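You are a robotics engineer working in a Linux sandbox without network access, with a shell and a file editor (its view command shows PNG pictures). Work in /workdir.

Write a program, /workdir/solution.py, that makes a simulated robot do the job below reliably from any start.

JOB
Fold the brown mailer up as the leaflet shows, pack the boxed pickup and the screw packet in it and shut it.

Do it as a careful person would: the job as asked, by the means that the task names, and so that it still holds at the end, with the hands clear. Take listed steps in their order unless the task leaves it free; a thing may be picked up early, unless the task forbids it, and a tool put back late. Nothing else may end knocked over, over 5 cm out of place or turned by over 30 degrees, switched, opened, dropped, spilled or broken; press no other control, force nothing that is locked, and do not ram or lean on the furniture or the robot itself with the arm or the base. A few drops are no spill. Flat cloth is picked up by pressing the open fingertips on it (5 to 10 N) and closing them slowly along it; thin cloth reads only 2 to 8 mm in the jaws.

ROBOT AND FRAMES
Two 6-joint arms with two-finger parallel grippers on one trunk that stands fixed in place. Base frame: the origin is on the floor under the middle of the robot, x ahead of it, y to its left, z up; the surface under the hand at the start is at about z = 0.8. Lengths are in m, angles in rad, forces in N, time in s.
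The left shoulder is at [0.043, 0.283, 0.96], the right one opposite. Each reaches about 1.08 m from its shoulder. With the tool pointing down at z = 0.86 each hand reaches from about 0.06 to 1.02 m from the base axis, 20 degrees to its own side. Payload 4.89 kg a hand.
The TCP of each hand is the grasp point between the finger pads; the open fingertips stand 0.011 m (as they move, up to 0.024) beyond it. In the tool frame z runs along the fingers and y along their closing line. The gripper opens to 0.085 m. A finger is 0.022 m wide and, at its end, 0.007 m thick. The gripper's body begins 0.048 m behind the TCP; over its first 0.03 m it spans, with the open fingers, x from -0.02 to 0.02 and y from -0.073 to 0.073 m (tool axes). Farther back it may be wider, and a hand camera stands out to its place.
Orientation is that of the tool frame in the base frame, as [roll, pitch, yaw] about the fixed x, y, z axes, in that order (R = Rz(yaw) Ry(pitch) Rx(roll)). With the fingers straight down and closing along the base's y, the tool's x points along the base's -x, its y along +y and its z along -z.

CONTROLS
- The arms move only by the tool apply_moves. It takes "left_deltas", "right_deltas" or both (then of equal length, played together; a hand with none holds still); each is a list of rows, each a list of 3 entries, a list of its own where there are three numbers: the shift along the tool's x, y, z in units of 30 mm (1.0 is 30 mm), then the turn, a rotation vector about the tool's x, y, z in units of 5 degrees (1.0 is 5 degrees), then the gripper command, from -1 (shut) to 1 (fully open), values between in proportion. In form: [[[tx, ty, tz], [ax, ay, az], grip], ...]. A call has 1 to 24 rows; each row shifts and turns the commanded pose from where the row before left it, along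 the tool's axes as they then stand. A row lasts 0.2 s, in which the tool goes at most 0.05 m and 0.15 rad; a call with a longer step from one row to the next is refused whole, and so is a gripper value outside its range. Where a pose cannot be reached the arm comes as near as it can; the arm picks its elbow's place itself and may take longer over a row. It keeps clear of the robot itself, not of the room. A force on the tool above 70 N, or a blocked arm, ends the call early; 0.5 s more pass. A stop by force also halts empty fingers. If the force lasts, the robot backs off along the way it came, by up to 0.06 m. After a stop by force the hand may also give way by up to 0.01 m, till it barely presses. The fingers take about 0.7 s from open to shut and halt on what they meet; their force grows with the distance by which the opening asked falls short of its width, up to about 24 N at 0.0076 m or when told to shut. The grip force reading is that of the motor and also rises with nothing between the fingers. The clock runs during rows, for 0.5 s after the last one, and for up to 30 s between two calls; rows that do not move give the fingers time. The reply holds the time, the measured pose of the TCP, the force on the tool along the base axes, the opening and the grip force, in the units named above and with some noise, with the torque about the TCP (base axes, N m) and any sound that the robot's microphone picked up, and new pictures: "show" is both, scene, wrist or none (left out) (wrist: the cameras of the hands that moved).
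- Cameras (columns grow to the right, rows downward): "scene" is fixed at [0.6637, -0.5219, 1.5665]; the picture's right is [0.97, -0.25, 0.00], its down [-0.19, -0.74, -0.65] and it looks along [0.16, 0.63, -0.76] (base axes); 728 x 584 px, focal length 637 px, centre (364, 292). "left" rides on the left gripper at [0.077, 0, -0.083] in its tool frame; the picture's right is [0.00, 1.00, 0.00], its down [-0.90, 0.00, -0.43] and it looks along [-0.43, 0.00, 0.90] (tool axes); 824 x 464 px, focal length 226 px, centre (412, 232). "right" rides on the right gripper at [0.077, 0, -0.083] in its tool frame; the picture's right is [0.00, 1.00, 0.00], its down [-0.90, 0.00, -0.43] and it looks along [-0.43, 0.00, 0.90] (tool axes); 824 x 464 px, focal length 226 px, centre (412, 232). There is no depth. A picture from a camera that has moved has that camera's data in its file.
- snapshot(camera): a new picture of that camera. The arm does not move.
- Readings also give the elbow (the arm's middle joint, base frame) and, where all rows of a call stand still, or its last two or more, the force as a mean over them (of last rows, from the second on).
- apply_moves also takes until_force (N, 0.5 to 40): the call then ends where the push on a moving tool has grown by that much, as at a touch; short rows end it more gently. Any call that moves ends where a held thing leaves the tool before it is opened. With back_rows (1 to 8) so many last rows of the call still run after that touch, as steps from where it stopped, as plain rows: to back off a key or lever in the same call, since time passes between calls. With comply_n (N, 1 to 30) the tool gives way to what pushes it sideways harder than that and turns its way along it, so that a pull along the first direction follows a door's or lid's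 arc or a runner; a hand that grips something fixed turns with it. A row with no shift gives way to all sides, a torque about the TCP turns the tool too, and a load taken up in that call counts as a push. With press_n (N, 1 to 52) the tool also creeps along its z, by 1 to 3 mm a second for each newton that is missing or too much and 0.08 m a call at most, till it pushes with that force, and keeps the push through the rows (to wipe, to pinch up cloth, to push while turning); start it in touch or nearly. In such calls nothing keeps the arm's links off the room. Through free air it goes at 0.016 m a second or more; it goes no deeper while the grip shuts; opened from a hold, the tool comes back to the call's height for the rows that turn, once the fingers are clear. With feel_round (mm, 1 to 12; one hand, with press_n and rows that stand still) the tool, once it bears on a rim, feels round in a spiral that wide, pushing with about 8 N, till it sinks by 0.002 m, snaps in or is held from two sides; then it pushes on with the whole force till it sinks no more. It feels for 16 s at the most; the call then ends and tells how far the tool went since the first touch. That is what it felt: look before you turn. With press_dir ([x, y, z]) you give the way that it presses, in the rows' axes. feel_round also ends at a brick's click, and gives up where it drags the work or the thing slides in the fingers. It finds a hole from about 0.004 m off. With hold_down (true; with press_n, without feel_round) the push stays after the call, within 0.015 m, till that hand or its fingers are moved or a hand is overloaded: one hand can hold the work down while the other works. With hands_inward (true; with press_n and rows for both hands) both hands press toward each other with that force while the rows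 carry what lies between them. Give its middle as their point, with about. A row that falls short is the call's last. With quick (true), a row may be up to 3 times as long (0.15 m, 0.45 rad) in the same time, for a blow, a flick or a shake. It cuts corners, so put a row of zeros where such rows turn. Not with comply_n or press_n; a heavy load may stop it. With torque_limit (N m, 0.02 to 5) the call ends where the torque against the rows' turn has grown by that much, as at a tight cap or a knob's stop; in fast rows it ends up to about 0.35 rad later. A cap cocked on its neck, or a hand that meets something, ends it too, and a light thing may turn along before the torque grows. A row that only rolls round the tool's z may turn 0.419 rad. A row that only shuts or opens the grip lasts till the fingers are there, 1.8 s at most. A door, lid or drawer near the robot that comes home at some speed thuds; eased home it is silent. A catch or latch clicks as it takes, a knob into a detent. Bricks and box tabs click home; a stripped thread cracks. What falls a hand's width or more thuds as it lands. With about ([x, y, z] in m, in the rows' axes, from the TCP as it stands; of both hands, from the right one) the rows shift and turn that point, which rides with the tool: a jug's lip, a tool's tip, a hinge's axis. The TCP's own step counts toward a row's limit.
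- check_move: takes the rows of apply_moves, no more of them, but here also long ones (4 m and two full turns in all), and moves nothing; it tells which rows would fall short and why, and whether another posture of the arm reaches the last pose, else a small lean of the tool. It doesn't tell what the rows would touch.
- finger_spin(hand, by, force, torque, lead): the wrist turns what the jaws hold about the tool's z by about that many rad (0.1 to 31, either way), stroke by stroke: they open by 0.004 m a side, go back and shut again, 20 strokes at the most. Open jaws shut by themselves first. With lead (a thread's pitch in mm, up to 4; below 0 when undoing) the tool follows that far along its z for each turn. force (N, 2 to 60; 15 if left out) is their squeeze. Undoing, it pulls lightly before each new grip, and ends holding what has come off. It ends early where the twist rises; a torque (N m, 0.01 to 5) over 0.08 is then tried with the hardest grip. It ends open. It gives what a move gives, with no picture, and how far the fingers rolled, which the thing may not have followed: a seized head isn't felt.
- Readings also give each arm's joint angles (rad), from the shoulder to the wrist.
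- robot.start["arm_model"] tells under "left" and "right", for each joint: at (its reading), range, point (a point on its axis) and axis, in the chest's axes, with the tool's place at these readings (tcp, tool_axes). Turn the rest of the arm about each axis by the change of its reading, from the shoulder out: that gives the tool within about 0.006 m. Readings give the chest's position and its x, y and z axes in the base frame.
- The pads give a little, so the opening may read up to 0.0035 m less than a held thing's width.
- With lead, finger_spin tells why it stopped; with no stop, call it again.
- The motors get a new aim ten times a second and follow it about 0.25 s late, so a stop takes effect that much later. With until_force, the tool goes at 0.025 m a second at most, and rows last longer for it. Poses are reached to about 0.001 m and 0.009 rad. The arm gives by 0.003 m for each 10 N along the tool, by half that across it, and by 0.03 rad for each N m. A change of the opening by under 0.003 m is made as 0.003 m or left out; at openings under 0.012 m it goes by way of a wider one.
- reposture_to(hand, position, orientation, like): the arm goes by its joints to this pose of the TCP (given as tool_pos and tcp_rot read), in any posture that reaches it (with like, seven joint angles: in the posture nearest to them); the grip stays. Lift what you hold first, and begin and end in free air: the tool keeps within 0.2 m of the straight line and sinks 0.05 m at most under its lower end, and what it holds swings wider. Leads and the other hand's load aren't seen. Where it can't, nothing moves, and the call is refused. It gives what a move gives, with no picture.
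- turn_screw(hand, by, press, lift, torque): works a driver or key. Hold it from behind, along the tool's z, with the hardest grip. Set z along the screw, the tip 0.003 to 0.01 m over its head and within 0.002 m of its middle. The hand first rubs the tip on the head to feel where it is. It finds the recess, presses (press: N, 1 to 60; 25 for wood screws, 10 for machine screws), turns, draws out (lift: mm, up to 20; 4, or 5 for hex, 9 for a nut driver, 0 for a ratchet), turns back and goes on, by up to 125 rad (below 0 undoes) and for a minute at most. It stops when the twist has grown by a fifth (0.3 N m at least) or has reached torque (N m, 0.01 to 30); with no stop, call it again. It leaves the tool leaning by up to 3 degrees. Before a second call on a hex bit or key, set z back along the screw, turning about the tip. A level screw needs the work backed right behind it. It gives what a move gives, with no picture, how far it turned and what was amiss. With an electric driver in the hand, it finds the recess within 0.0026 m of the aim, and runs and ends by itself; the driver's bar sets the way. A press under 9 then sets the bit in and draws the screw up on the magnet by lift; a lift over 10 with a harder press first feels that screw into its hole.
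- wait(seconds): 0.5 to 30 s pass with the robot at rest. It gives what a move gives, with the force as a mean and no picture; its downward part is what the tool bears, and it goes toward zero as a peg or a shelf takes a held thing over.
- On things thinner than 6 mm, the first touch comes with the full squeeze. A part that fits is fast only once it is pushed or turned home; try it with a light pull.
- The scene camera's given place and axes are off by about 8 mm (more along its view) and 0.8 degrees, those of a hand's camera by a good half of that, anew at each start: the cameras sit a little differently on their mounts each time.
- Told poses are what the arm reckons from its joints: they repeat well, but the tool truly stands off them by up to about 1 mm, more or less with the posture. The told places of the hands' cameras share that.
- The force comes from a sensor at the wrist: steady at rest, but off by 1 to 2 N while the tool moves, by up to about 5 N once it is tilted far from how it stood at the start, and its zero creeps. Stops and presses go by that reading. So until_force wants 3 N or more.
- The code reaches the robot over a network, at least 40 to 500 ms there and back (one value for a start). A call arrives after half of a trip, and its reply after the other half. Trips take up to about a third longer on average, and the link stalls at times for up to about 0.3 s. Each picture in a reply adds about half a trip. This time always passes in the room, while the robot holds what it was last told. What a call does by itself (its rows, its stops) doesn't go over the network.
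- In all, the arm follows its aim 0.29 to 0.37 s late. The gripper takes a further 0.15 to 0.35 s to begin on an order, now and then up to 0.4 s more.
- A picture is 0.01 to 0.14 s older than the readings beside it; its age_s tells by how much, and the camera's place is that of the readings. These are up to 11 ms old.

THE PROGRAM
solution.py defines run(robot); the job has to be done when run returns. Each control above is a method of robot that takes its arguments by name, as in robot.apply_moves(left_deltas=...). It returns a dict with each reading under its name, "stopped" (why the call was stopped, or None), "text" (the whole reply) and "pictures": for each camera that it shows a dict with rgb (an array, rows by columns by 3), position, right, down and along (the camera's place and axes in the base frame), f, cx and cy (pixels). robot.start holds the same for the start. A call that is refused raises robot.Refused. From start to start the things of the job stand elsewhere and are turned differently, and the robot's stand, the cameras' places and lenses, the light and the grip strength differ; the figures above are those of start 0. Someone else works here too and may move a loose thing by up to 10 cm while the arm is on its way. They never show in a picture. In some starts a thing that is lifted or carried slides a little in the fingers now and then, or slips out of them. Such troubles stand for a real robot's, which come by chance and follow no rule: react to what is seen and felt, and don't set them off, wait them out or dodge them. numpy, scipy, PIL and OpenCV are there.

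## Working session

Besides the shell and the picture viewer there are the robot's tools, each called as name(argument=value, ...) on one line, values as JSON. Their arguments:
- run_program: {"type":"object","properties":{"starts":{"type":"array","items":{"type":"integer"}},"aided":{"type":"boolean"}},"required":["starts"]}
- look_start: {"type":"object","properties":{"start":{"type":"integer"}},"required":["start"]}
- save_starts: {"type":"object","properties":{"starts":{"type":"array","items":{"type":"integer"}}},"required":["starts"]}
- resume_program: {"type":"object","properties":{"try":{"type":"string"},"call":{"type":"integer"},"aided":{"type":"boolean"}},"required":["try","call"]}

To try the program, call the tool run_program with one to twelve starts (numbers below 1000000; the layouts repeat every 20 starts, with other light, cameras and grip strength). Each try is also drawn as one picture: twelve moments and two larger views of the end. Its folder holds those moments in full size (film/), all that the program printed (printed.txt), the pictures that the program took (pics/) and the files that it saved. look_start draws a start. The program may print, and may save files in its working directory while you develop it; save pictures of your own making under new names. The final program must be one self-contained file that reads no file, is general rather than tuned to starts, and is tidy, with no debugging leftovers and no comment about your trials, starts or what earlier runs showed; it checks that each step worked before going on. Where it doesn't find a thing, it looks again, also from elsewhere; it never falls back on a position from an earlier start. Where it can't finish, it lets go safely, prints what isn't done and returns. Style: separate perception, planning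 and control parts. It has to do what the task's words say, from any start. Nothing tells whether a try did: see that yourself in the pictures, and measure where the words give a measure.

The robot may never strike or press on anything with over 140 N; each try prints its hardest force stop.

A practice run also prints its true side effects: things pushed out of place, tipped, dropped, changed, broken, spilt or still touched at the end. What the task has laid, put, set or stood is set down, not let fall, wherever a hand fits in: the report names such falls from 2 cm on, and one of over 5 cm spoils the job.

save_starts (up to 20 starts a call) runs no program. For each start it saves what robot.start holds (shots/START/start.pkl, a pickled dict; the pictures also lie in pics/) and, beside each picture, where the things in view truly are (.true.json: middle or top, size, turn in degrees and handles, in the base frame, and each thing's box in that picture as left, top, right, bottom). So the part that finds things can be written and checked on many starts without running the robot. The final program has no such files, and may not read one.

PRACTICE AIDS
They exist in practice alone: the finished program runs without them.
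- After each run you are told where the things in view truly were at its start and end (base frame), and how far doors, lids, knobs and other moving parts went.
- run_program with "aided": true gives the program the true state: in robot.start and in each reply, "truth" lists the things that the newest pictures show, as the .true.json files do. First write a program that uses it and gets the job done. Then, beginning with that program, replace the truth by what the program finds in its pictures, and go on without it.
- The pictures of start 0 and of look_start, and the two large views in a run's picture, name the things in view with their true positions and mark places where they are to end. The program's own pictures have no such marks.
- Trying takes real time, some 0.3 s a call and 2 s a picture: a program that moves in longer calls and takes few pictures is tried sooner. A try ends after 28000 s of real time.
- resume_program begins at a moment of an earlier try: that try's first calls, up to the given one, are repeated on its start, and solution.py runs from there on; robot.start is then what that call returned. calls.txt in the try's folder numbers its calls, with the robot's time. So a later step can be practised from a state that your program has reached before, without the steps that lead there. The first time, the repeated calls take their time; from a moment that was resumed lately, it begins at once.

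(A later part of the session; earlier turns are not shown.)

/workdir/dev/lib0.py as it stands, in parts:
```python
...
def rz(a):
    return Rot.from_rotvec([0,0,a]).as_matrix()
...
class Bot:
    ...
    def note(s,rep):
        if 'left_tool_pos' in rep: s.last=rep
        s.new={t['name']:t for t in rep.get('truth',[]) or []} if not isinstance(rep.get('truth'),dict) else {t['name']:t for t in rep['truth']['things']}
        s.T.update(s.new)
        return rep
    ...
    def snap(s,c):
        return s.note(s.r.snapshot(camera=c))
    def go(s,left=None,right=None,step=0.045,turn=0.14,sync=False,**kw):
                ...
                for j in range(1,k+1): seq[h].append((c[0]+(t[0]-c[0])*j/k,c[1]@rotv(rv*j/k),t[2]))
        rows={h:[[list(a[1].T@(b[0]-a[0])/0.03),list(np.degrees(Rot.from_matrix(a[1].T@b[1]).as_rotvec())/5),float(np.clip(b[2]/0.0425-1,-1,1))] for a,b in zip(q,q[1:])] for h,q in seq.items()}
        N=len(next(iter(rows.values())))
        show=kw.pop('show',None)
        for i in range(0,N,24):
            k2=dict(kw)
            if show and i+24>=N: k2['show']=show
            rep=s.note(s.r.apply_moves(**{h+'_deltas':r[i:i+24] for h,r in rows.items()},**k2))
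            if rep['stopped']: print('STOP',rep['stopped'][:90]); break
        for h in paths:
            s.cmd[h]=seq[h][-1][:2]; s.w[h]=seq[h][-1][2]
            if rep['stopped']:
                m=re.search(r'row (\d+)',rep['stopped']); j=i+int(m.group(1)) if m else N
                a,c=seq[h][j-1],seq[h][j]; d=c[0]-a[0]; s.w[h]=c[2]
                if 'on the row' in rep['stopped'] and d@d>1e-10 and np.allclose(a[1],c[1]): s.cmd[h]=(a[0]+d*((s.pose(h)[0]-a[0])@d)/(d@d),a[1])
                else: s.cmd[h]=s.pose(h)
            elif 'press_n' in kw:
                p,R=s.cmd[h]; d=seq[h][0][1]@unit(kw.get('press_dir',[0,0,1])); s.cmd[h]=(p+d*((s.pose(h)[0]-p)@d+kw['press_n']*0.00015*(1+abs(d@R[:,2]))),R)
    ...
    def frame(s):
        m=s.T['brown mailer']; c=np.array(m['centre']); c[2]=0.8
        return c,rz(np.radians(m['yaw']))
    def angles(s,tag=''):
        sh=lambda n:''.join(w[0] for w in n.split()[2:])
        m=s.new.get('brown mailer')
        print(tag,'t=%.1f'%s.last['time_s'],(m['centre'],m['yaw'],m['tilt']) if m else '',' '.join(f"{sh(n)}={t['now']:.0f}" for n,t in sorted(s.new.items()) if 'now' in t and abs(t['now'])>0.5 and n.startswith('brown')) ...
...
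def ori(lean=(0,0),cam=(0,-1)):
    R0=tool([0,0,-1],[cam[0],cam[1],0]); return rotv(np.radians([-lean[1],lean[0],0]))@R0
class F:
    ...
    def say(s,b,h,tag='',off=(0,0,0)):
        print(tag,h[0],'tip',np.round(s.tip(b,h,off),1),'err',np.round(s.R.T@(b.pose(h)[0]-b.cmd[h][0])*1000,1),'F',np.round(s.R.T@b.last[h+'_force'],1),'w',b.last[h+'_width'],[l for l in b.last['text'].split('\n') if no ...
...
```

View /workdir/view/s.jpg

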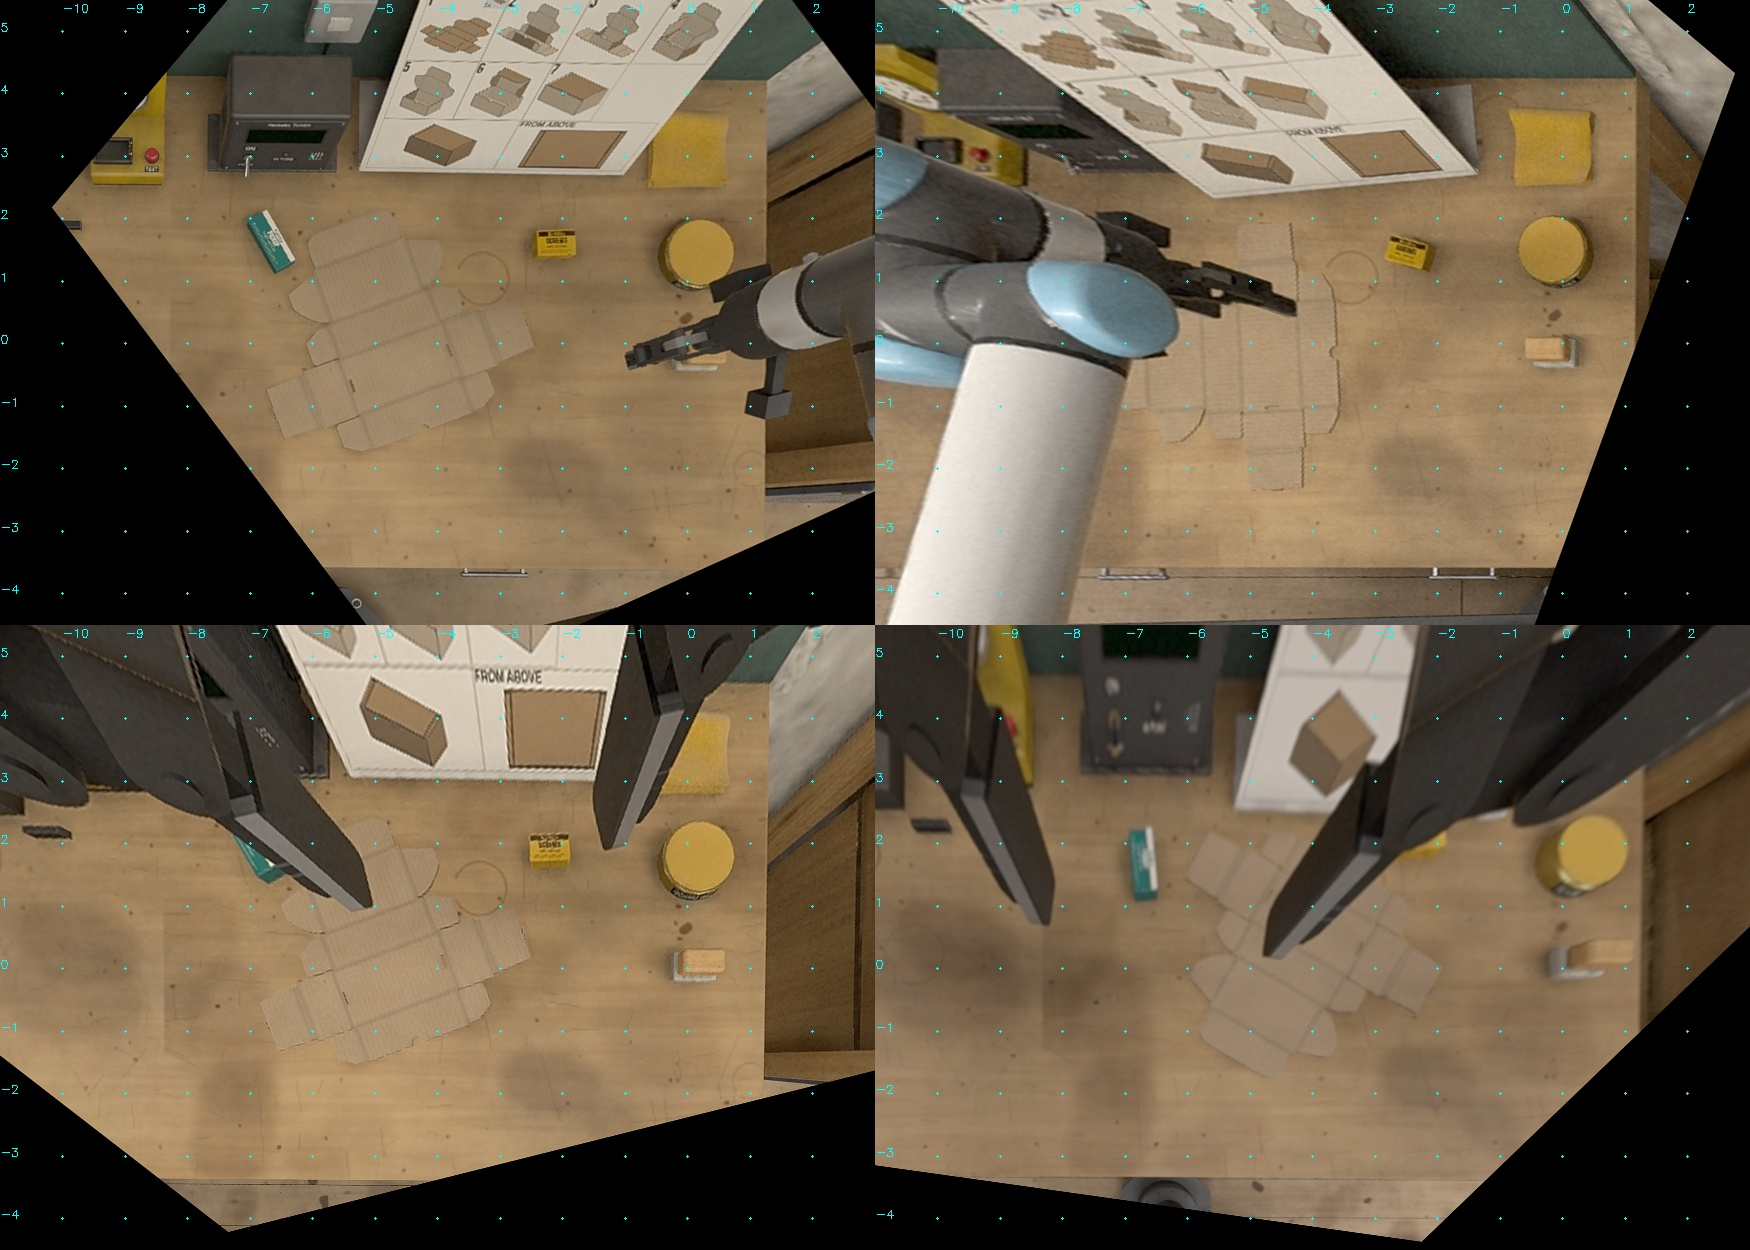

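```bash
cd /workdir; cat > dev/e2.py <<'E'
def run(robot):
    b=Bot(robot); f=F(*b.frame())
    Rb=rz(np.radians(-104)); e=np.array([0.539,-0.557,0.8])+Rb@[-0.47,-0.347,0]; print(e)
    g=F(e+Rb@[0,0.07,0],Rb)
    OL=ori((0,0),(0,-1))
    b.go(left=[f((0,30,60),OL,85),f((0,30,6),OL,85)],right=([0.4,-0.4,1.05],None,0))
    b.go(left=f((0,30,-1),OL,85),step=0.003); f.say(b,'left','hold')
    b.go(left=g((0,30,-1),OL,85),step=0.02,show='both'); g.say(b,'left','dragged'); b.angles(); print(g.c)
    b.go(left=g((0,30,100),OL,85),show='both'); b.angles()
    f=F(*b.frame())
    OL=ori((-30,0),(-1,0)); oL=(11,0,0)
    b.go(left=[f((-40,0,60),OL,0,off=oL),f((-40,0,6),OL,0,off=oL)])
    b.go(left=f((-40,0,-8),OL,0,off=oL),step=0.003); f.say(b,'left','hold',off=oL)
    h0=np.array([50,-46.5,0]); u=np.array([0,-1.,0]); up=np.array([0,0,1.]); L=59
    def arc(a,r,d=1.5):
        a=np.radians(a); return h0+u*(r*np.cos(a)+d*np.sin(a))+up*(1.5+r*np.sin(a)-d*np.cos(a))
    O=ori((0,-25)); off=(11,0,-18)
    b.go(right=[f(arc(0,L+25)+up*80,O,0,off),f(arc(0,L+15),O,0,off)],show='both'); f.say(b,'right','',off)
    for A in (10,20,30,45,60):
        b.go(right=[f(arc(a,L-1),O,0,(-11,0,-18)) for a in np.linspace(0,A,8)]+[f(arc(A,L-1),O,0,(-11,0,-18))]*3,show='wrist'); f.say(b,'right',str(A),(-11,0,-18)); b.angles()
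        b.go(right=[f(arc(a,L+1),O,0,(-11,0,-18)) for a in np.linspace(A,0,8)],show='wrist'); f.say(b,'right','free',(-11,0,-18)); b.angles()
    off=(-11,0,0)
    for A in (75,90):
        b.go(right=[f(arc(a,45),O,0,off) for a in np.linspace(10,A,12)],show='wrist'); f.say(b,'right',str(A),off); b.angles()
        b.go(right=[f(arc(a,45),O,0,off) for a in np.linspace(A,10,6)],show='wrist'); f.say(b,'right','free',off); b.angles()
    b.note(robot.wait(seconds=20)); b.snap('right'); b.angles('later')
E
cat dev/lib0.py dev/e2.py > solution.py
```

```text
(no output)
```

run_program(starts=[13], aided=true)

```text
start 13: the program ran to its end; ended at 75 s after 23 calls; force stops 6, the hardest at 116 N; side effects: order box is still touched; picture: runs/009_start13/film.png
truly, at the start (base frame, m): brown mailer middle [0.629, -0.102, 0.801], turned -83.0 degrees; boxed pickup middle [0.871, 0.053, 0.809], turned -164.0 degrees; brown mailer inside top [0.633, -0.101, 0.803], turned -83.0 degrees; screw packet middle [0.763, -0.382, 0.808], turned -101.0 degrees; brown mailer right front ear middle [0.567, -0.215, 0.801], turned to -0.0 degrees (shut 90.0, open 0.0); brown mailer right inner wall middle [0.65, -0.283, 0.801], turned to -0.0 degrees (shut 90.0, open 0.0); brown mailer right wall top middle [0.647, -0.252, 0.801], turned to -0.0 degrees (shut 90.0, open 0.0); brown mailer right outer wall middle [0.643, -0.219, 0.801], turned to -0.0 degrees (shut 90.0, open 0.0); brown mailer front wall middle [0.554, -0.11, 0.801], turned to -0.0 degrees (shut 90.0, open 0.0); brown mailer right back ear middle [0.715, -0.197, 0.801], turned to 0.0 degrees (shut 90.0, open 0.0); felt polishing block middle [0.539, -0.557, 0.818], turned -104.0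 degrees; brown mailer back wall middle [0.705, -0.093, 0.801], turned to -0.0 degrees (shut 90.0, open 0.0); brown mailer right lid wing middle [0.79, -0.182, 0.801], turned to 0.0 degrees (shut 90.0, open 0.0); brown mailer left front ear middle [0.543, -0.006, 0.801], turned to -0.0 degrees (shut 90.0, open 0.0); brown mailer left outer wall middle [0.616, 0.015, 0.801], turned to -0.0 degrees (shut 90.0, open 0.0); brown mailer lid middle [0.779, -0.084, 0.801], turned to -0.0 degrees (shut 90.0, open 0.0)
truly, at the end (base frame, m): brown mailer middle [0.451, -0.067, 0.801], turned -98.0 degrees; boxed pickup middle [0.871, 0.053, 0.809], turned -164.0 degrees; brown mailer inside top [0.455, -0.068, 0.803], turned -98.0 degrees; screw packet middle [0.763, -0.382, 0.808], turned -101.0 degrees; brown mailer front wall middle [0.376, -0.058, 0.802], turned to 0.0 degrees (shut 90.0, open 0.0); brown mailer right front ear middle [0.364, -0.162, 0.802], turned to 0.2 degrees (shut 90.0, open 0.0); brown mailer left outer wall middle [0.467, 0.05, 0.802], turned to 0.0 degrees (shut 90.0, open 0.0); brown mailer back wall middle [0.527, -0.077, 0.801], turned to -0.0 degrees (shut 90.0, open 0.0); brown mailer left front ear middle [0.391, 0.046, 0.802], turned to 0.2 degrees (shut 90.0, open 0.0); brown mailer left back ear middle [0.539, 0.027, 0.802], turned to 0.1 degrees (shut 90.0, open 0.0); brown mailer left wall top middle [0.471, 0.082, 0.802], turned to 0.0 degrees (shut 90.0, open 0.0); brown mailer right outer wall middle [0.436, -0.184, 0.802], turned to 0.0 degrees (shut 90.0, open 0.0); brown mailer left inner wall middle [0.475, 0.114, 0.802], turned to -0.0 degrees (shut 90.0, open 0.0); brown mailer right wall top middle [0.432, -0.217, 0.802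], turned to -0.0 degrees (shut 90.0, open 0.0); brown mailer lid middle [0.6, -0.087, 0.801], turned to -0.0 degrees (shut 90.0, open 0.0); brown mailer left lid wing middle [0.613, 0.01, 0.802], turned to 0.0 degrees (shut 90.0, open 0.0)
truly, parts that move: brown mailer right front ear turns from 90 (shut) to 0 (open) degrees: -0 at the start, -0 to 0.2 on the way, 0.2 at the end; brown mailer right inner wall turns from 90 (shut) to 0 (open) degrees: -0 at the start, -0 to -0 on the way, -0 at the end; brown mailer right wall top turns from 90 (shut) to 0 (open) degrees: -0 at the start, -0 to -0 on the way, -0 at the end; brown mailer right outer wall turns from 90 (shut) to 0 (open) degrees: -0 at the start, -0 to -0 on the way, 0 at the end; brown mailer front wall turns from 90 (shut) to 0 (open) degrees: -0 at the start, -0 to -0 on the way, 0 at the end; brown mailer right back ear turns from 90 (shut) to 0 (open) degrees: 0 at the start, 0 to 0.2 on the way, 0.2 at the end; brown mailer back wall turns from 90 (shut) to 0 (open) degrees: -0 at the start, -0 to -0 on the way, -0 at the end; brown mailer right lid wing turns from 90 (shut) to 0 (open) degrees: 0 at the start, 0 to 0 on the way, 0 at the end
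.3   26. ] err [0. 0. 0.] F [ 1.7 -1.4  1.7] w 0.0 ['stops so far: 2, the hardest at 116 N']
 t=24.1 ([0.45, -0.066, 0.801], -98.0, 0) 
20 r tip [  49.  -102.3   25.5] err [-1.  -0.8  5.6] F [ 0.1 -6.2 17.1] w 0.0 ['stops so far: 2, the hardest at 116 N']
 t=27.0 ([0.45, -0.067, 0.801], -98.0, 0) 
STOP stopped in row 8 (right hand): the force on the tool passed its limit at 71 N (the reading
free r tip [  48.8 -103.2   25.9] err [0. 0. 0.] F [ 2.4 -1.9  2.8] w 0.0 ['stops so far: 3, the hardest at 116 N']
 t=29.6 ([0.451, -0.067, 0.801], -98.0, 0) 
30 r tip [ 50.3 -97.1  28.6] err [ 0.2  0.4 -0.6] F [ 0.9 -1.4 -0.4] w 0.0 ['stops so far: 3, the hardest at 116 N']
 t=32.6 ([0.451, -0.067, 0.801], -98.0, 0) 
free r tip [  50.2 -101.9   26. ] err [ 0.1  4.6 25.5] F [13.   7.  68.3] w 0.0005 ['stops so far: 3, the hardest at 116 N']
 t=35.0 ([0.451, -0.067, 0.801], -98.0, 0) 
STOP stopped in row 2 (right hand): the force on the tool passed its limit at 72 N (the reading
45 r tip [  50.1 -101.9   26.2] err [0. 0. 0.] F [ 1.6 -1.5  1.2] w 0.0 ['stops so far: 4, the hardest at 116 N']
 t=35.9 ([0.451, -0.067, 0.801], -98.0, 0) 
STOP stopped in row 8 (right hand): the force on the tool passed its limit at 70 N (the reading
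free r tip [  49.9 -101.8   26.2] err [0. 0. 0.] F [ 1.2 -0.9  0.9] w 0.0 ['stops so far: 5, the hardest at 116 N']
 t=38.7 ([0.451, -0.067, 0.801], -98.0, 0) 
60 r tip [ 50.2 -76.2  50.2] err [ 0.2  0.7 -0.8] F [0.6 0.1 0. ] w 0.0 ['stops so far: 5, the hardest at 116 N']
 t=41.6 ([0.451, -0.067, 0.801], -98.0, 0) 
STOP stopped in row 8 (right hand): the force on the tool passed its limit at 71 N (the reading
free r tip [  49.6 -102.4   26.1] err [0. 0. 0.] F [ 2.7 -1.   2.2] w 0.0 ['stops so far: 6, the hardest at 116 N']
 t=44.3 ([0.451, -0.067, 0.801], -98.0, 0) 
75 r tip [ 50.3 -59.2  43.7] err [ 0.3  0.4 -0.8] F [ 0.8 -1.8 -0.5] w 0.0 ['stops so far: 6, the hardest at 116 N']
 t=47.5 ([0.451, -0.067, 0.801], -98.0, 0) 
free r tip [ 50.3 -90.5   9.2] err [0.4 0.6 1.4] F [ 1.8 -0.9  7. ] w 0.0 ['stops so far: 6, the hardest at 116 N']
 t=49.5 ([0.451, -0.067, 0.801], -98.0, 0) 
90 r tip [ 49.9 -47.5  46. ] err [-0.1  0.6 -0.4] F [ 0.6 -0.4 -0.1] w 0.0 ['stops so far: 6, the hardest at 116 N']
 t=52.6 ([0.451, -0.067, 0.801], -98.0, 0) 
free r tip [ 50.1 -90.8   9.2] err [0.2 0.3 1.4] F [ 1.6 -1.8  4.1] w 0.0 ['stops so far: 6, the hardest at 116 N']
 t=54.6 ([0.451, -0.067, 0.801], -98.0, 0) 
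later t=75.2 ([0.451, -0.067, 0.801], -98.0, 0)
```

```bash
cd /workdir; cat $(ls -d runs/* | tail -1)/printed.txt | head -c -2000
```

```text
[ 0.316 -0.017  0.8  ]
hold l tip [-0.2 30.3  2.7] err [-0.2  0.3  3.4] F [-1.3 -0.7  7.6] w 0.0857 []
dragged l tip [-0.6 31.   2.7] err [-0.6  1.   3.1] F [0.5 2.9 4.8] w 0.0864 []
 t=9.2 ([0.45, -0.067, 0.802], -97.0, 0) 
[ 0.3839 -0.0339  0.8   ]
 t=10.6 ([0.449, -0.067, 0.802], -97.0, 0) 
hold l tip [-40.2  -0.    2.2] err [-0.4 -0.  10.2] F [-1.4 -4.1 25.7] w 0.0 []
STOP stopped in row 10 (right hand): the force on the tool passed its limit at 116 N (the readi
 r tip [  49.9 -122.5   16.4] err [0. 0. 0.] F [ 1.2 -1.  -0.2] w 0.0 ['stops so far: 1, the hardest at 116 N']
10 r tip [  48.8 -102.8   25.6] err [-1.2  1.1 15.3] F [ 7.3 -1.3 44.4] w 0.0005 ['stops so far: 1, the hardest at 116 N']
 t=21.6 ([0.45, -0.066, 0.801], -97.0, 0) 
STOP stopped in row 8 (right hand): the force on the tool passed its limit at 71 N (the reading
free r tip [  48.7 -103.3   26. ] err [0. 0. 0.] F [ 1.7 -1.4  1.7] w 0.0 ['stops so far: 2, the hardest at 116 N']
 t=24.1 ([0.45, -0.066, 0.801], -98.0, 0) 
20 r tip [  49.  -102.3   25.5] err [-1.  -0.8  5.6] F [ 0.1 -6.2 17.1] w 0.0 ['stops so far: 2, the hardest at 116 N']
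 t=27.0 ([0.45, -0.067, 0.801], -98.0, 0) 
STOP stopped in row 8 (right hand): the force on the tool passed its limit at 71 N (the reading
free r tip [  48.8 -103.2   25.9] err [0. 0. 0.] F [ 2.4 -1.9  2.8] w 0.0 ['stops so far: 3, the hardest 
```

```bash
cd /workdir; python3 - <<'E'
s=open('dev/e2.py').read()
a=s.index("    b.go(left=[f((0,30,60)"); c=s.index("    OL=ori((-30,0)")
s=s[:a]+"""    b.go(right=([0.4,-0.4,1.05],None,0))
    for gg,dz,st in ((F(e+Rb@[0,0.2,0],Rb),-1,0.008),(F(e+Rb@[0,0.2,0],Rb@rz(0.7)),-4,0.008),(F(e+Rb@[0,0.2,0],Rb),-1,0.02),(g,-5,0.02),(g,-3,0.01)):
        f=F(*b.frame())
        b.go(left=[f((0,30,60),OL,85),f((0,30,6),OL,85)])
        b.go(left=f((0,30,dz),OL,85),step=0.003); f.say(b,'left','hold')
        b.go(left=gg((0,30,dz),OL,85),step=st,turn=st*6); gg.say(b,'left','dragged')
        b.go(left=gg((0,30,100),OL,85),show='wrist'); b.angles(); print(gg.c)
    f=F(*b.frame())
    if np.linalg.norm(f.c-g.c)>0.008: return
"""+s[c:]
s=s.replace("b.go(right=[f(arc(0,L+25)+up*80,O,0,off),f(arc(0,L+15),O,0,off)],show='both'); f.say(b,'right','',off)","b.go(right=[f(arc(0,L+25)+up*80,O,0,off),f(arc(0,L+5)+up*35,O,0,off)])\n    if b.go(right=f(arc(0,L+5),O,0,off),until_force=6,show='both')['stopped']: return").replace("off=(11,0,-18)","off=(-11,0,-18)").replace("arc(0,L+5)","arc(0,L+12)")
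open('dev/e2.py','w').write(s)
s=open('dev/lib0.py').read()
s=s.replace("if rep['stopped']: print('STOP',rep['stopped'][:90]); break","if rep['stopped']:\n                print('STOP',rep['stopped'][:90]); assert 'passed its limit' not in rep['stopped']; break")
open('dev/lib0.py','w').write(s)
E
cat dev/lib0.py dev/e2.py > solution.py
```

```text
(no output)
```

run_program(starts=[13], aided=true)

```text
start 13: the program ran to its end; ended at 106 s after 41 calls; force stops 0; side effects: order box is still touched; picture: runs/010_start13/film.png
truly, at the start (base frame, m): brown mailer middle [0.629, -0.102, 0.801], turned -83.0 degrees; boxed pickup middle [0.871, 0.053, 0.809], turned -164.0 degrees; brown mailer inside top [0.633, -0.101, 0.803], turned -83.0 degrees; screw packet middle [0.763, -0.382, 0.808], turned -101.0 degrees; brown mailer right front ear middle [0.567, -0.215, 0.801], turned to -0.0 degrees (shut 90.0, open 0.0); brown mailer right inner wall middle [0.65, -0.283, 0.801], turned to -0.0 degrees (shut 90.0, open 0.0); brown mailer right wall top middle [0.647, -0.252, 0.801], turned to -0.0 degrees (shut 90.0, open 0.0); brown mailer right outer wall middle [0.643, -0.219, 0.801], turned to -0.0 degrees (shut 90.0, open 0.0); brown mailer front wall middle [0.554, -0.11, 0.801], turned to -0.0 degrees (shut 90.0, open 0.0); brown mailer right back ear middle [0.715, -0.197, 0.801], turned to 0.0 degrees (shut 90.0, open 0.0); felt polishing block middle [0.539, -0.557, 0.818], turned -104.0 degrees; brown mailer back wall middle [0.705, -0.093, 0.801], turned to -0.0 degrees (shut 90.0, open 0.0); brown mailer right lid wing middle [0.79, -0.182, 0.801], turned to 0.0 degrees (shut 90.0, open 0.0); brown mailer left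 front ear middle [0.543, -0.006, 0.801], turned to -0.0 degrees (shut 90.0, open 0.0); brown mailer left outer wall middle [0.616, 0.015, 0.801], turned to -0.0 degrees (shut 90.0, open 0.0); brown mailer lid middle [0.779, -0.084, 0.801], turned to -0.0 degrees (shut 90.0, open 0.0)
truly, at the end (base frame, m): brown mailer middle [0.389, -0.036, 0.801], turned -103.0 degrees; boxed pickup middle [0.871, 0.053, 0.809], turned -164.0 degrees; brown mailer inside top [0.393, -0.037, 0.803], turned -103.0 degrees; screw packet middle [0.763, -0.382, 0.808], turned -101.0 degrees; brown mailer front wall middle [0.322, -0.021, 0.82], turned to 40.5 degrees (shut 90.0, open 0.0); brown mailer right front ear middle [0.3, -0.123, 0.82], turned to 0.1 degrees (shut 90.0, open 0.0); brown mailer left outer wall middle [0.415, 0.079, 0.802], turned to 0.1 degrees (shut 90.0, open 0.0); brown mailer back wall middle [0.464, -0.052, 0.802], turned to 0.0 degrees (shut 90.0, open 0.0); brown mailer left front ear middle [0.346, 0.081, 0.82], turned to 0.1 degrees (shut 90.0, open 0.0); brown mailer left back ear middle [0.485, 0.051, 0.802], turned to 0.1 degrees (shut 90.0, open 0.0); brown mailer left wall top middle [0.422, 0.111, 0.802], turned to -0.0 degrees (shut 90.0, open 0.0); brown mailer right outer wall middle [0.364, -0.151, 0.802], turned to 0.0 degrees (shut 90.0, open 0.0); brown mailer left inner wall middle [0.429, 0.143, 0.802], turned to -0.0 degrees (shut 90.0, open 0.0); brown mailer right wall top middle [0.356, -0.183, 0.802], turned to 0.0 degrees (shut 90.0, open 0.0); brown mailer lid middle [0.536, -0.069, 0.802], turned to -0.0 degrees (shut 90.0, open 0.0); brown mailer left lid wing middle [0.557, 0.027, 0.802], turned to 0.0 degrees (shut 90.0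, open 0.0)
truly, parts that move: brown mailer right front ear turns from 90 (shut) to 0 (open) degrees: -0 at the start, -0 to 0.1 on the way, 0.1 at the end; brown mailer right inner wall turns from 90 (shut) to 0 (open) degrees: -0 at the start, -0 to -0 on the way, -0 at the end; brown mailer right wall top turns from 90 (shut) to 0 (open) degrees: -0 at the start, -0 to -0 on the way, 0 at the end; brown mailer right outer wall turns from 90 (shut) to 0 (open) degrees: -0 at the start, -0 to 0.1 on the way, 0 at the end; brown mailer front wall turns from 90 (shut) to 0 (open) degrees: -0 at the start, -0 to 83.3 on the way, 40.5 at the end; brown mailer right back ear turns from 90 (shut) to 0 (open) degrees: 0 at the start, 0 to 0.1 on the way, 0.1 at the end; brown mailer back wall turns from 90 (shut) to 0 (open) degrees: -0 at the start, -0 to -0 on the way, 0 at the end; brown mailer right lid wing turns from 90 (shut) to 0 (open) degrees: 0 at the start, 0 to 0 on the way, 0 at the end
[ 0.2 30.1  2.5] err [0.2 0.1 7.2] F [-0.2 -1.5 13.9] w 0.0857 []
dragged l tip [ 0.2 32.1  0.1] err [0.2 2.  3.7] F [0.2 3.2 6.6] w 0.0881 []
STOP stopped in row 3 (left hand): the held thing left the tool; the commanded pose is now the 
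 t=32.1 ([0.403, -0.04, 0.802], -102.0, 0) 
[ 0.3839 -0.0339  0.8   ]
hold l tip [ 0.  29.7  2.6] err [ 0.  -0.3  5.3] F [-2.2 -2.2 12.6] w 0.0857 []
dragged l tip [ 0.  33.2  2.7] err [0.  3.2 5.3] F [-0.3  4.9 11.7] w 0.0859 []
 t=37.4 ([0.387, -0.035, 0.801], -104.0, 0) 
[ 0.3839 -0.0339  0.8   ]
hold l tip [-40.1   0.6   2.2] err [-0.2  0.7 10.2] F [-0.7 -6.7 28. ] w 0.0 []
10 r tip [  49.7 -105.2   10.3] err [-0.2 -1.3  0.2] F [ 2.  -2.7 -2.4] w 0.0 []
 t=51.0 ([0.387, -0.035, 0.801], -104.0, 0) fw=8
free r tip [  49.  -106.6    1.1] err [-0.9 -0.1  1.1] F [ 0.8 -0.8  0.3] w 0.0 []
 t=53.3 ([0.387, -0.035, 0.801], -104.0, 0) fw=1
20 r tip [  49.9 -102.5   19.5] err [-0.1 -1.  -0.4] F [ 2.4 -3.9 -3.8] w 0.0 []
 t=56.3 ([0.388, -0.035, 0.801], -103.0, 0) fw=18
free r tip [  49.9 -106.6    0.8] err [-0.1 -0.1  0.8] F [ 1.7 -0.4  0. ] w 0.0 []
 t=58.7 ([0.388, -0.035, 0.801], -103.0, 0) fw=5
30 r tip [ 50.1 -98.5  29.3] err [ 0.2 -1.   0.1] F [ 1.6 -2.7 -3.8] w 0.0 []
 t=61.6 ([0.388, -0.035, 0.801], -103.0, 0) fw=27
free r tip [  49.8 -106.6    1.2] err [-0.2 -0.1  1.2] F [ 1.  -1.2 -0.1] w 0.0 []
 t=64.0 ([0.388, -0.035, 0.801], -103.0, 0) fw=11
45 r tip [ 49.9 -89.8  42. ] err [-0.1 -1.2  0.6] F [ 0.6 -4.6 -1.9] w 0.0 []
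 t=67.0 ([0.389, -0.036, 0.801], -103.0, 0) fw=41
free r tip [  49.6 -106.5    0.6] err [-0.3 -0.   0.6] F [ 0.8 -1.   0.5] w 0.0 []
 t=69.3 ([0.389, -0.036, 0.801], -103.0, 0) fw=18
60 r tip [ 50.1 -78.   52.1] err [ 0.1 -1.2  1.1] F [ 0.9 -5.3  0.1] w 0.0 []
 t=72.3 ([0.389, -0.036, 0.801], -103.0, 0) fw=56
free r tip [  49.5 -106.4    0.9] err [-0.5  0.2  0.9] F [ 1.4 -0.6 -0.1] w 0.0 []
 t=74.6 ([0.389, -0.036, 0.801], -103.0, 0) fw=26
75 r tip [ 49.5 -61.   45.5] err [-0.4 -1.3  1. ] F [ 0.4 -5.5 -0.8] w 0.0 []
 t=77.8 ([0.389, -0.036, 0.801], -103.0, 0) fw=69
free r tip [ 50.  -91.5   8.9] err [ 0.1 -0.4  1.1] F [ 0.5 -0.4  0.1] w 0.0 []
 t=79.8 ([0.389, -0.036, 0.801], -103.0, 0) fw=33
90 r tip [ 49.  -49.7  48.5] err [-0.8 -1.7  2.1] F [ 0.1 -4.8  0.5] w 0.0 []
 t=82.9 ([0.389, -0.036, 0.801], -103.0, 0) fw=83
free r tip [ 49.5 -92.    9.4] err [-0.4 -0.9  1.6] F [ 1.  -0.5  0. ] w 0.0 []
 t=84.9 ([0.389, -0.036, 0.801], -103.0, 0) fw=40
later t=105.5 ([0.389, -0.036, 0.801], -103.0, 0) fw=40
```

```bash
cd /workdir; cat $(ls -d runs/* | tail -1)/printed.txt | head -c -2900
```

```text
[ 0.316 -0.017  0.8  ]
hold l tip [-0.5 30.   2.8] err [-0.4 -0.   3.5] F [-1.4 -0.9  8. ] w 0.0857 []
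dragged l tip [-0.5 31.5  2.6] err [-0.5  1.4  3.3] F [0.1 2.7 7. ] w 0.0857 []
 t=12.9 ([0.526, -0.077, 0.802], -98.0, 0) 
[ 0.5101 -0.0654  0.8   ]
hold l tip [-0.5 29.7  2.6] err [-0.5 -0.3  6.3] F [-1.8 -3.5 15.3] w 0.0857 []
dragged l tip [ 1.8 30.   2.6] err [ 1.7 -0.   6. ] F [ 2.5 -2.7 12. ] w 0.0864 []
STOP st
```

```bash
cd /workdir; sed -n 6,16p runs/010_start13/printed.txt
cat > dev/e3.py <<'E'
def run(robot):
    b=Bot(robot); b.snap('left'); b.snap('right'); f=F(*b.frame())
    OL=ori((-30,0),(-1,0)); oL=(11,0,0)
    p,R=b.cmd['left']; b.cmd['left']=(p-[0,0,0.0102],R); b.w={'left':0,'right':0}
    b.go(left=[f((-40,0,20),OL,0,off=oL),f((-105,10,20),OL,0,off=oL),f((-105,10,6),OL,0,off=oL)]); f.say(b,'left','',off=oL)
    b.go(left=f((-105,10,-8),OL,0,off=oL),step=0.003); f.say(b,'left','hold',off=oL)
    h0=np.array([-30,-46.5,0]); u=np.array([0,-1.,0]); up=np.array([0,0,1.]); L=59
    def arc(a,r,d=1.5):
        a=np.radians(a); return h0+u*(r*np.cos(a)+d*np.sin(a))+up*(1.5+r*np.sin(a)-d*np.cos(a))
    O=ori((15,-20)); off=(-11,0,0)
    b.go(right=[f(arc(20,70)+[80,0,0],O,0,off),f(arc(20,70),O,0,off)])
    a0=25
    for A in (100,115,130,145,160,170,175):
        b.go(right=[f(arc(a,48),O,0,off) for a in np.linspace(a0,A-15,12)])
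        r=b.go(right=[f(arc(a,48),O,0,off) for a in np.linspace(A-15,A,6)],until_force=14,show='wrist'); f.say(b,'right',str(A),off); b.angles()
        b.go(right=[f(arc(a,48),O,0,off) for a in np.linspace(A-15,a0,10)],show='wrist'); b.angles('free')
        if r['stopped']: break
    b.go(right=f((50,-100,150),O),left=f((-105,10,100),OL),show='both'); b.angles()
E
cat dev/lib0.py dev/e3.py > solution.py
```

```text
hold l tip [-0.5 29.7  2.6] err [-0.5 -0.3  6.3] F [-1.8 -3.5 15.3] w 0.0857 []
dragged l tip [ 1.8 30.   2.6] err [ 1.7 -0.   6. ] F [ 2.5 -2.7 12. ] w 0.0864 []
STOP stopped in row 3 (left hand): the held thing left the tool; the commanded pose is now the 
 t=20.2 ([0.525, -0.063, 0.802], -95.0, 0) 
[ 0.5101 -0.0654  0.8   ]
hold l tip [ 0.2 30.4  2.9] err [0.3 0.3 3.6] F [-1.6 -2.1  7. ] w 0.0857 []
dragged l tip [-0.7 31.3  2.9] err [-0.7  1.2  3.6] F [-0.6  2.   5.5] w 0.0857 []
 t=25.9 ([0.516, -0.066, 0.802], -97.0, 0) 
[ 0.5101 -0.0654  0.8   ]
hold l tip [ 0.2 30.1  2.5] err [0.2 0.1 7.2] F [-0.2 -1.5 13.9] w 0.0857 []
dragged l tip [ 0.2 32.1  0.1] err [0.2 2.  3.7] F [0.2 3.2 6.6] w 0.0881 []
```

resume_program(try="010_start13", call=41, aided=true)

```text
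start 13: the program ran to its end; ended at 151 s after 21 calls; force stops 0; side effects: none; picture: runs/011_start13/film.png
truly, at the start (base frame, m): brown mailer middle [0.629, -0.102, 0.801], turned -83.0 degrees; boxed pickup middle [0.871, 0.053, 0.809], turned -164.0 degrees; brown mailer inside top [0.633, -0.101, 0.803], turned -83.0 degrees; screw packet middle [0.763, -0.382, 0.808], turned -101.0 degrees; brown mailer right front ear middle [0.567, -0.215, 0.801], turned to -0.0 degrees (shut 90.0, open 0.0); brown mailer right inner wall middle [0.65, -0.283, 0.801], turned to -0.0 degrees (shut 90.0, open 0.0); brown mailer right wall top middle [0.647, -0.252, 0.801], turned to -0.0 degrees (shut 90.0, open 0.0); brown mailer right outer wall middle [0.643, -0.219, 0.801], turned to -0.0 degrees (shut 90.0, open 0.0); brown mailer front wall middle [0.554, -0.11, 0.801], turned to -0.0 degrees (shut 90.0, open 0.0); brown mailer right back ear middle [0.715, -0.197, 0.801], turned to 0.0 degrees (shut 90.0, open 0.0); felt polishing block middle [0.539, -0.557, 0.818], turned -104.0 degrees; brown mailer back wall middle [0.705, -0.093, 0.801], turned to -0.0 degrees (shut 90.0, open 0.0); brown mailer right lid wing middle [0.79, -0.182, 0.801], turned to 0.0 degrees (shut 90.0, open 0.0); brown mailer left front ear middle [0.543, -0.006, 0.801], turned to -0.0 degrees (shut 90.0, open 0.0); brown mailer left outer wall middle [0.616, 0.015, 0.801], turned to -0.0 degrees (shut 90.0, open 0.0); brown mailer lid middle [0.779, -0.084, 0.801], turned to -0.0 degrees (shut 90.0, open 0.0)
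truly, at the end (base frame, m): brown mailer middle [0.393, -0.036, 0.802], turned -101.0 degrees; boxed pickup middle [0.871, 0.053, 0.809], turned -164.0 degrees; brown mailer inside top [0.397, -0.037, 0.803], turned -101.0 degrees; screw packet middle [0.763, -0.382, 0.808], turned -101.0 degrees; brown mailer left front ear middle [0.363, 0.077, 0.829], turned to -1.7 degrees (shut 90.0, open 0.0); brown mailer left outer wall middle [0.416, 0.08, 0.802], turned to -0.0 degrees (shut 90.0, open 0.0); brown mailer left wall top middle [0.422, 0.112, 0.802], turned to 0.1 degrees (shut 90.0, open 0.0); brown mailer left back ear middle [0.486, 0.053, 0.802], turned to 0.3 degrees (shut 90.0, open 0.0); brown mailer left inner wall middle [0.428, 0.143, 0.802], turned to -0.0 degrees (shut 90.0, open 0.0); brown mailer front wall middle [0.343, -0.026, 0.83], turned to 81.2 degrees (shut 90.0, open 0.0); brown mailer right front ear middle [0.323, -0.129, 0.829], turned to -1.7 degrees (shut 90.0, open 0.0); brown mailer back wall middle [0.468, -0.051, 0.802], turned to 0.0 degrees (shut 90.0, open 0.0); brown mailer left lid wing middle [0.559, 0.031, 0.802], turned to 0.2 degrees (shut 90.0, open 0.0); brown mailer right outer wall middle [0.371, -0.152, 0.802], turned to 0.0 degrees (shut 90.0, open 0.0); brown mailer lid middle [0.541, -0.065, 0.802], turned to -0.0 degrees (shut 90.0, open 0.0); brown mailer right wall top middle [0.364, -0.184, 0.802], turned to -0.0 degrees (shut 90.0, open 0.0)
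truly, parts that move: brown mailer right front ear turns from 90 (shut) to 0 (open) degrees: -0 at the start, -14.4 to 0.1 on the way, -1.7 at the end; brown mailer right inner wall turns from 90 (shut) to 0 (open) degrees: -0 at the start, -0 to -0 on the way, 0 at the end; brown mailer right wall top turns from 90 (shut) to 0 (open) degrees: -0 at the start, -0 to -0 on the way, -0 at the end; brown mailer right outer wall turns from 90 (shut) to 0 (open) degrees: -0 at the start, -0 to 0.1 on the way, 0 at the end; brown mailer front wall turns from 90 (shut) to 0 (open) degrees: -0 at the start, -0 to 142.6 on the way, 81.2 at the end; brown mailer right back ear turns from 90 (shut) to 0 (open) degrees: 0 at the start, 0 to 0.1 on the way, 0.1 at the end; brown mailer back wall turns from 90 (shut) to 0 (open) degrees: -0 at the start, -0 to -0 on the way, 0 at the end; brown mailer right lid wing turns from 90 (shut) to 0 (open) degrees: 0 at the start, 0 to 0 on the way, 0 at the end
 l tip [-105.3    8.1    6.7] err [-0.1 -1.8  0.7] F [-1.4  0.4  0.8] w 0.0 []
hold l tip [-105.2    8.     2.1] err [-0.2 -1.9 10.1] F [ 0.3 -5.3 28.9] w 0.0 []
100 r tip [-30.1 -40.3  48.3] err [-0.  -0.6 -0.8] F [ 0.1 -4.9  1.2] w 0.0 []
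 t=115.6 ([0.39, -0.036, 0.802], -102.0, 0) fw=99
free t=118.4 ([0.39, -0.036, 0.802], -102.0, 0) fw=49
115 r tip [-30.4 -28.4  45.5] err [-0.3 -0.9 -0.2] F [ 0.2 -4.2  0.5] w 0.0 []
 t=123.5 ([0.39, -0.036, 0.802], -102.0, 0) fw=113
free t=126.2 ([0.391, -0.036, 0.802], -102.0, 0) fw=58
130 r tip [-30.1 -17.5  39.5] err [-0.1 -0.7  0.2] F [ 1.  -4.4  1.9] w 0.0 []
 t=131.3 ([0.391, -0.036, 0.801], -102.0, 0) fw=128
free t=134.1 ([0.391, -0.036, 0.802], -102.0, 0) fw=67
145 r tip [-29.8 -10.1  32.7] err [ 0.3 -2.1  2.3] F [ 0.8 -6.9  7.9] w 0.0 []
 t=139.2 ([0.391, -0.036, 0.801], -102.0, 0) fw=140 lfe=-6 rfe=-5
free t=141.9 ([0.391, -0.036, 0.802], -102.0, 0) fw=76 lfe=-1 rfe=-1
STOP stopped in row 6 (right hand): the force on the tool changed by as much as was asked; the 
160 r tip [-30.3  -7.1  31. ] err [-0.1 -0.3 -0.1] F [ 1.  -3.3  4.8] w 0.0 []
 t=147.0 ([0.393, -0.036, 0.801], -101.0, 0) fw=143 lfe=-14 rfe=-14
free t=149.7 ([0.393, -0.036, 0.801], -101.0, 0) fw=81 lfe=-2 rfe=-2
 t=151.3 ([0.393, -0.036, 0.802], -101.0, 0) fw=81 lfe=-2 rfe=-2
```

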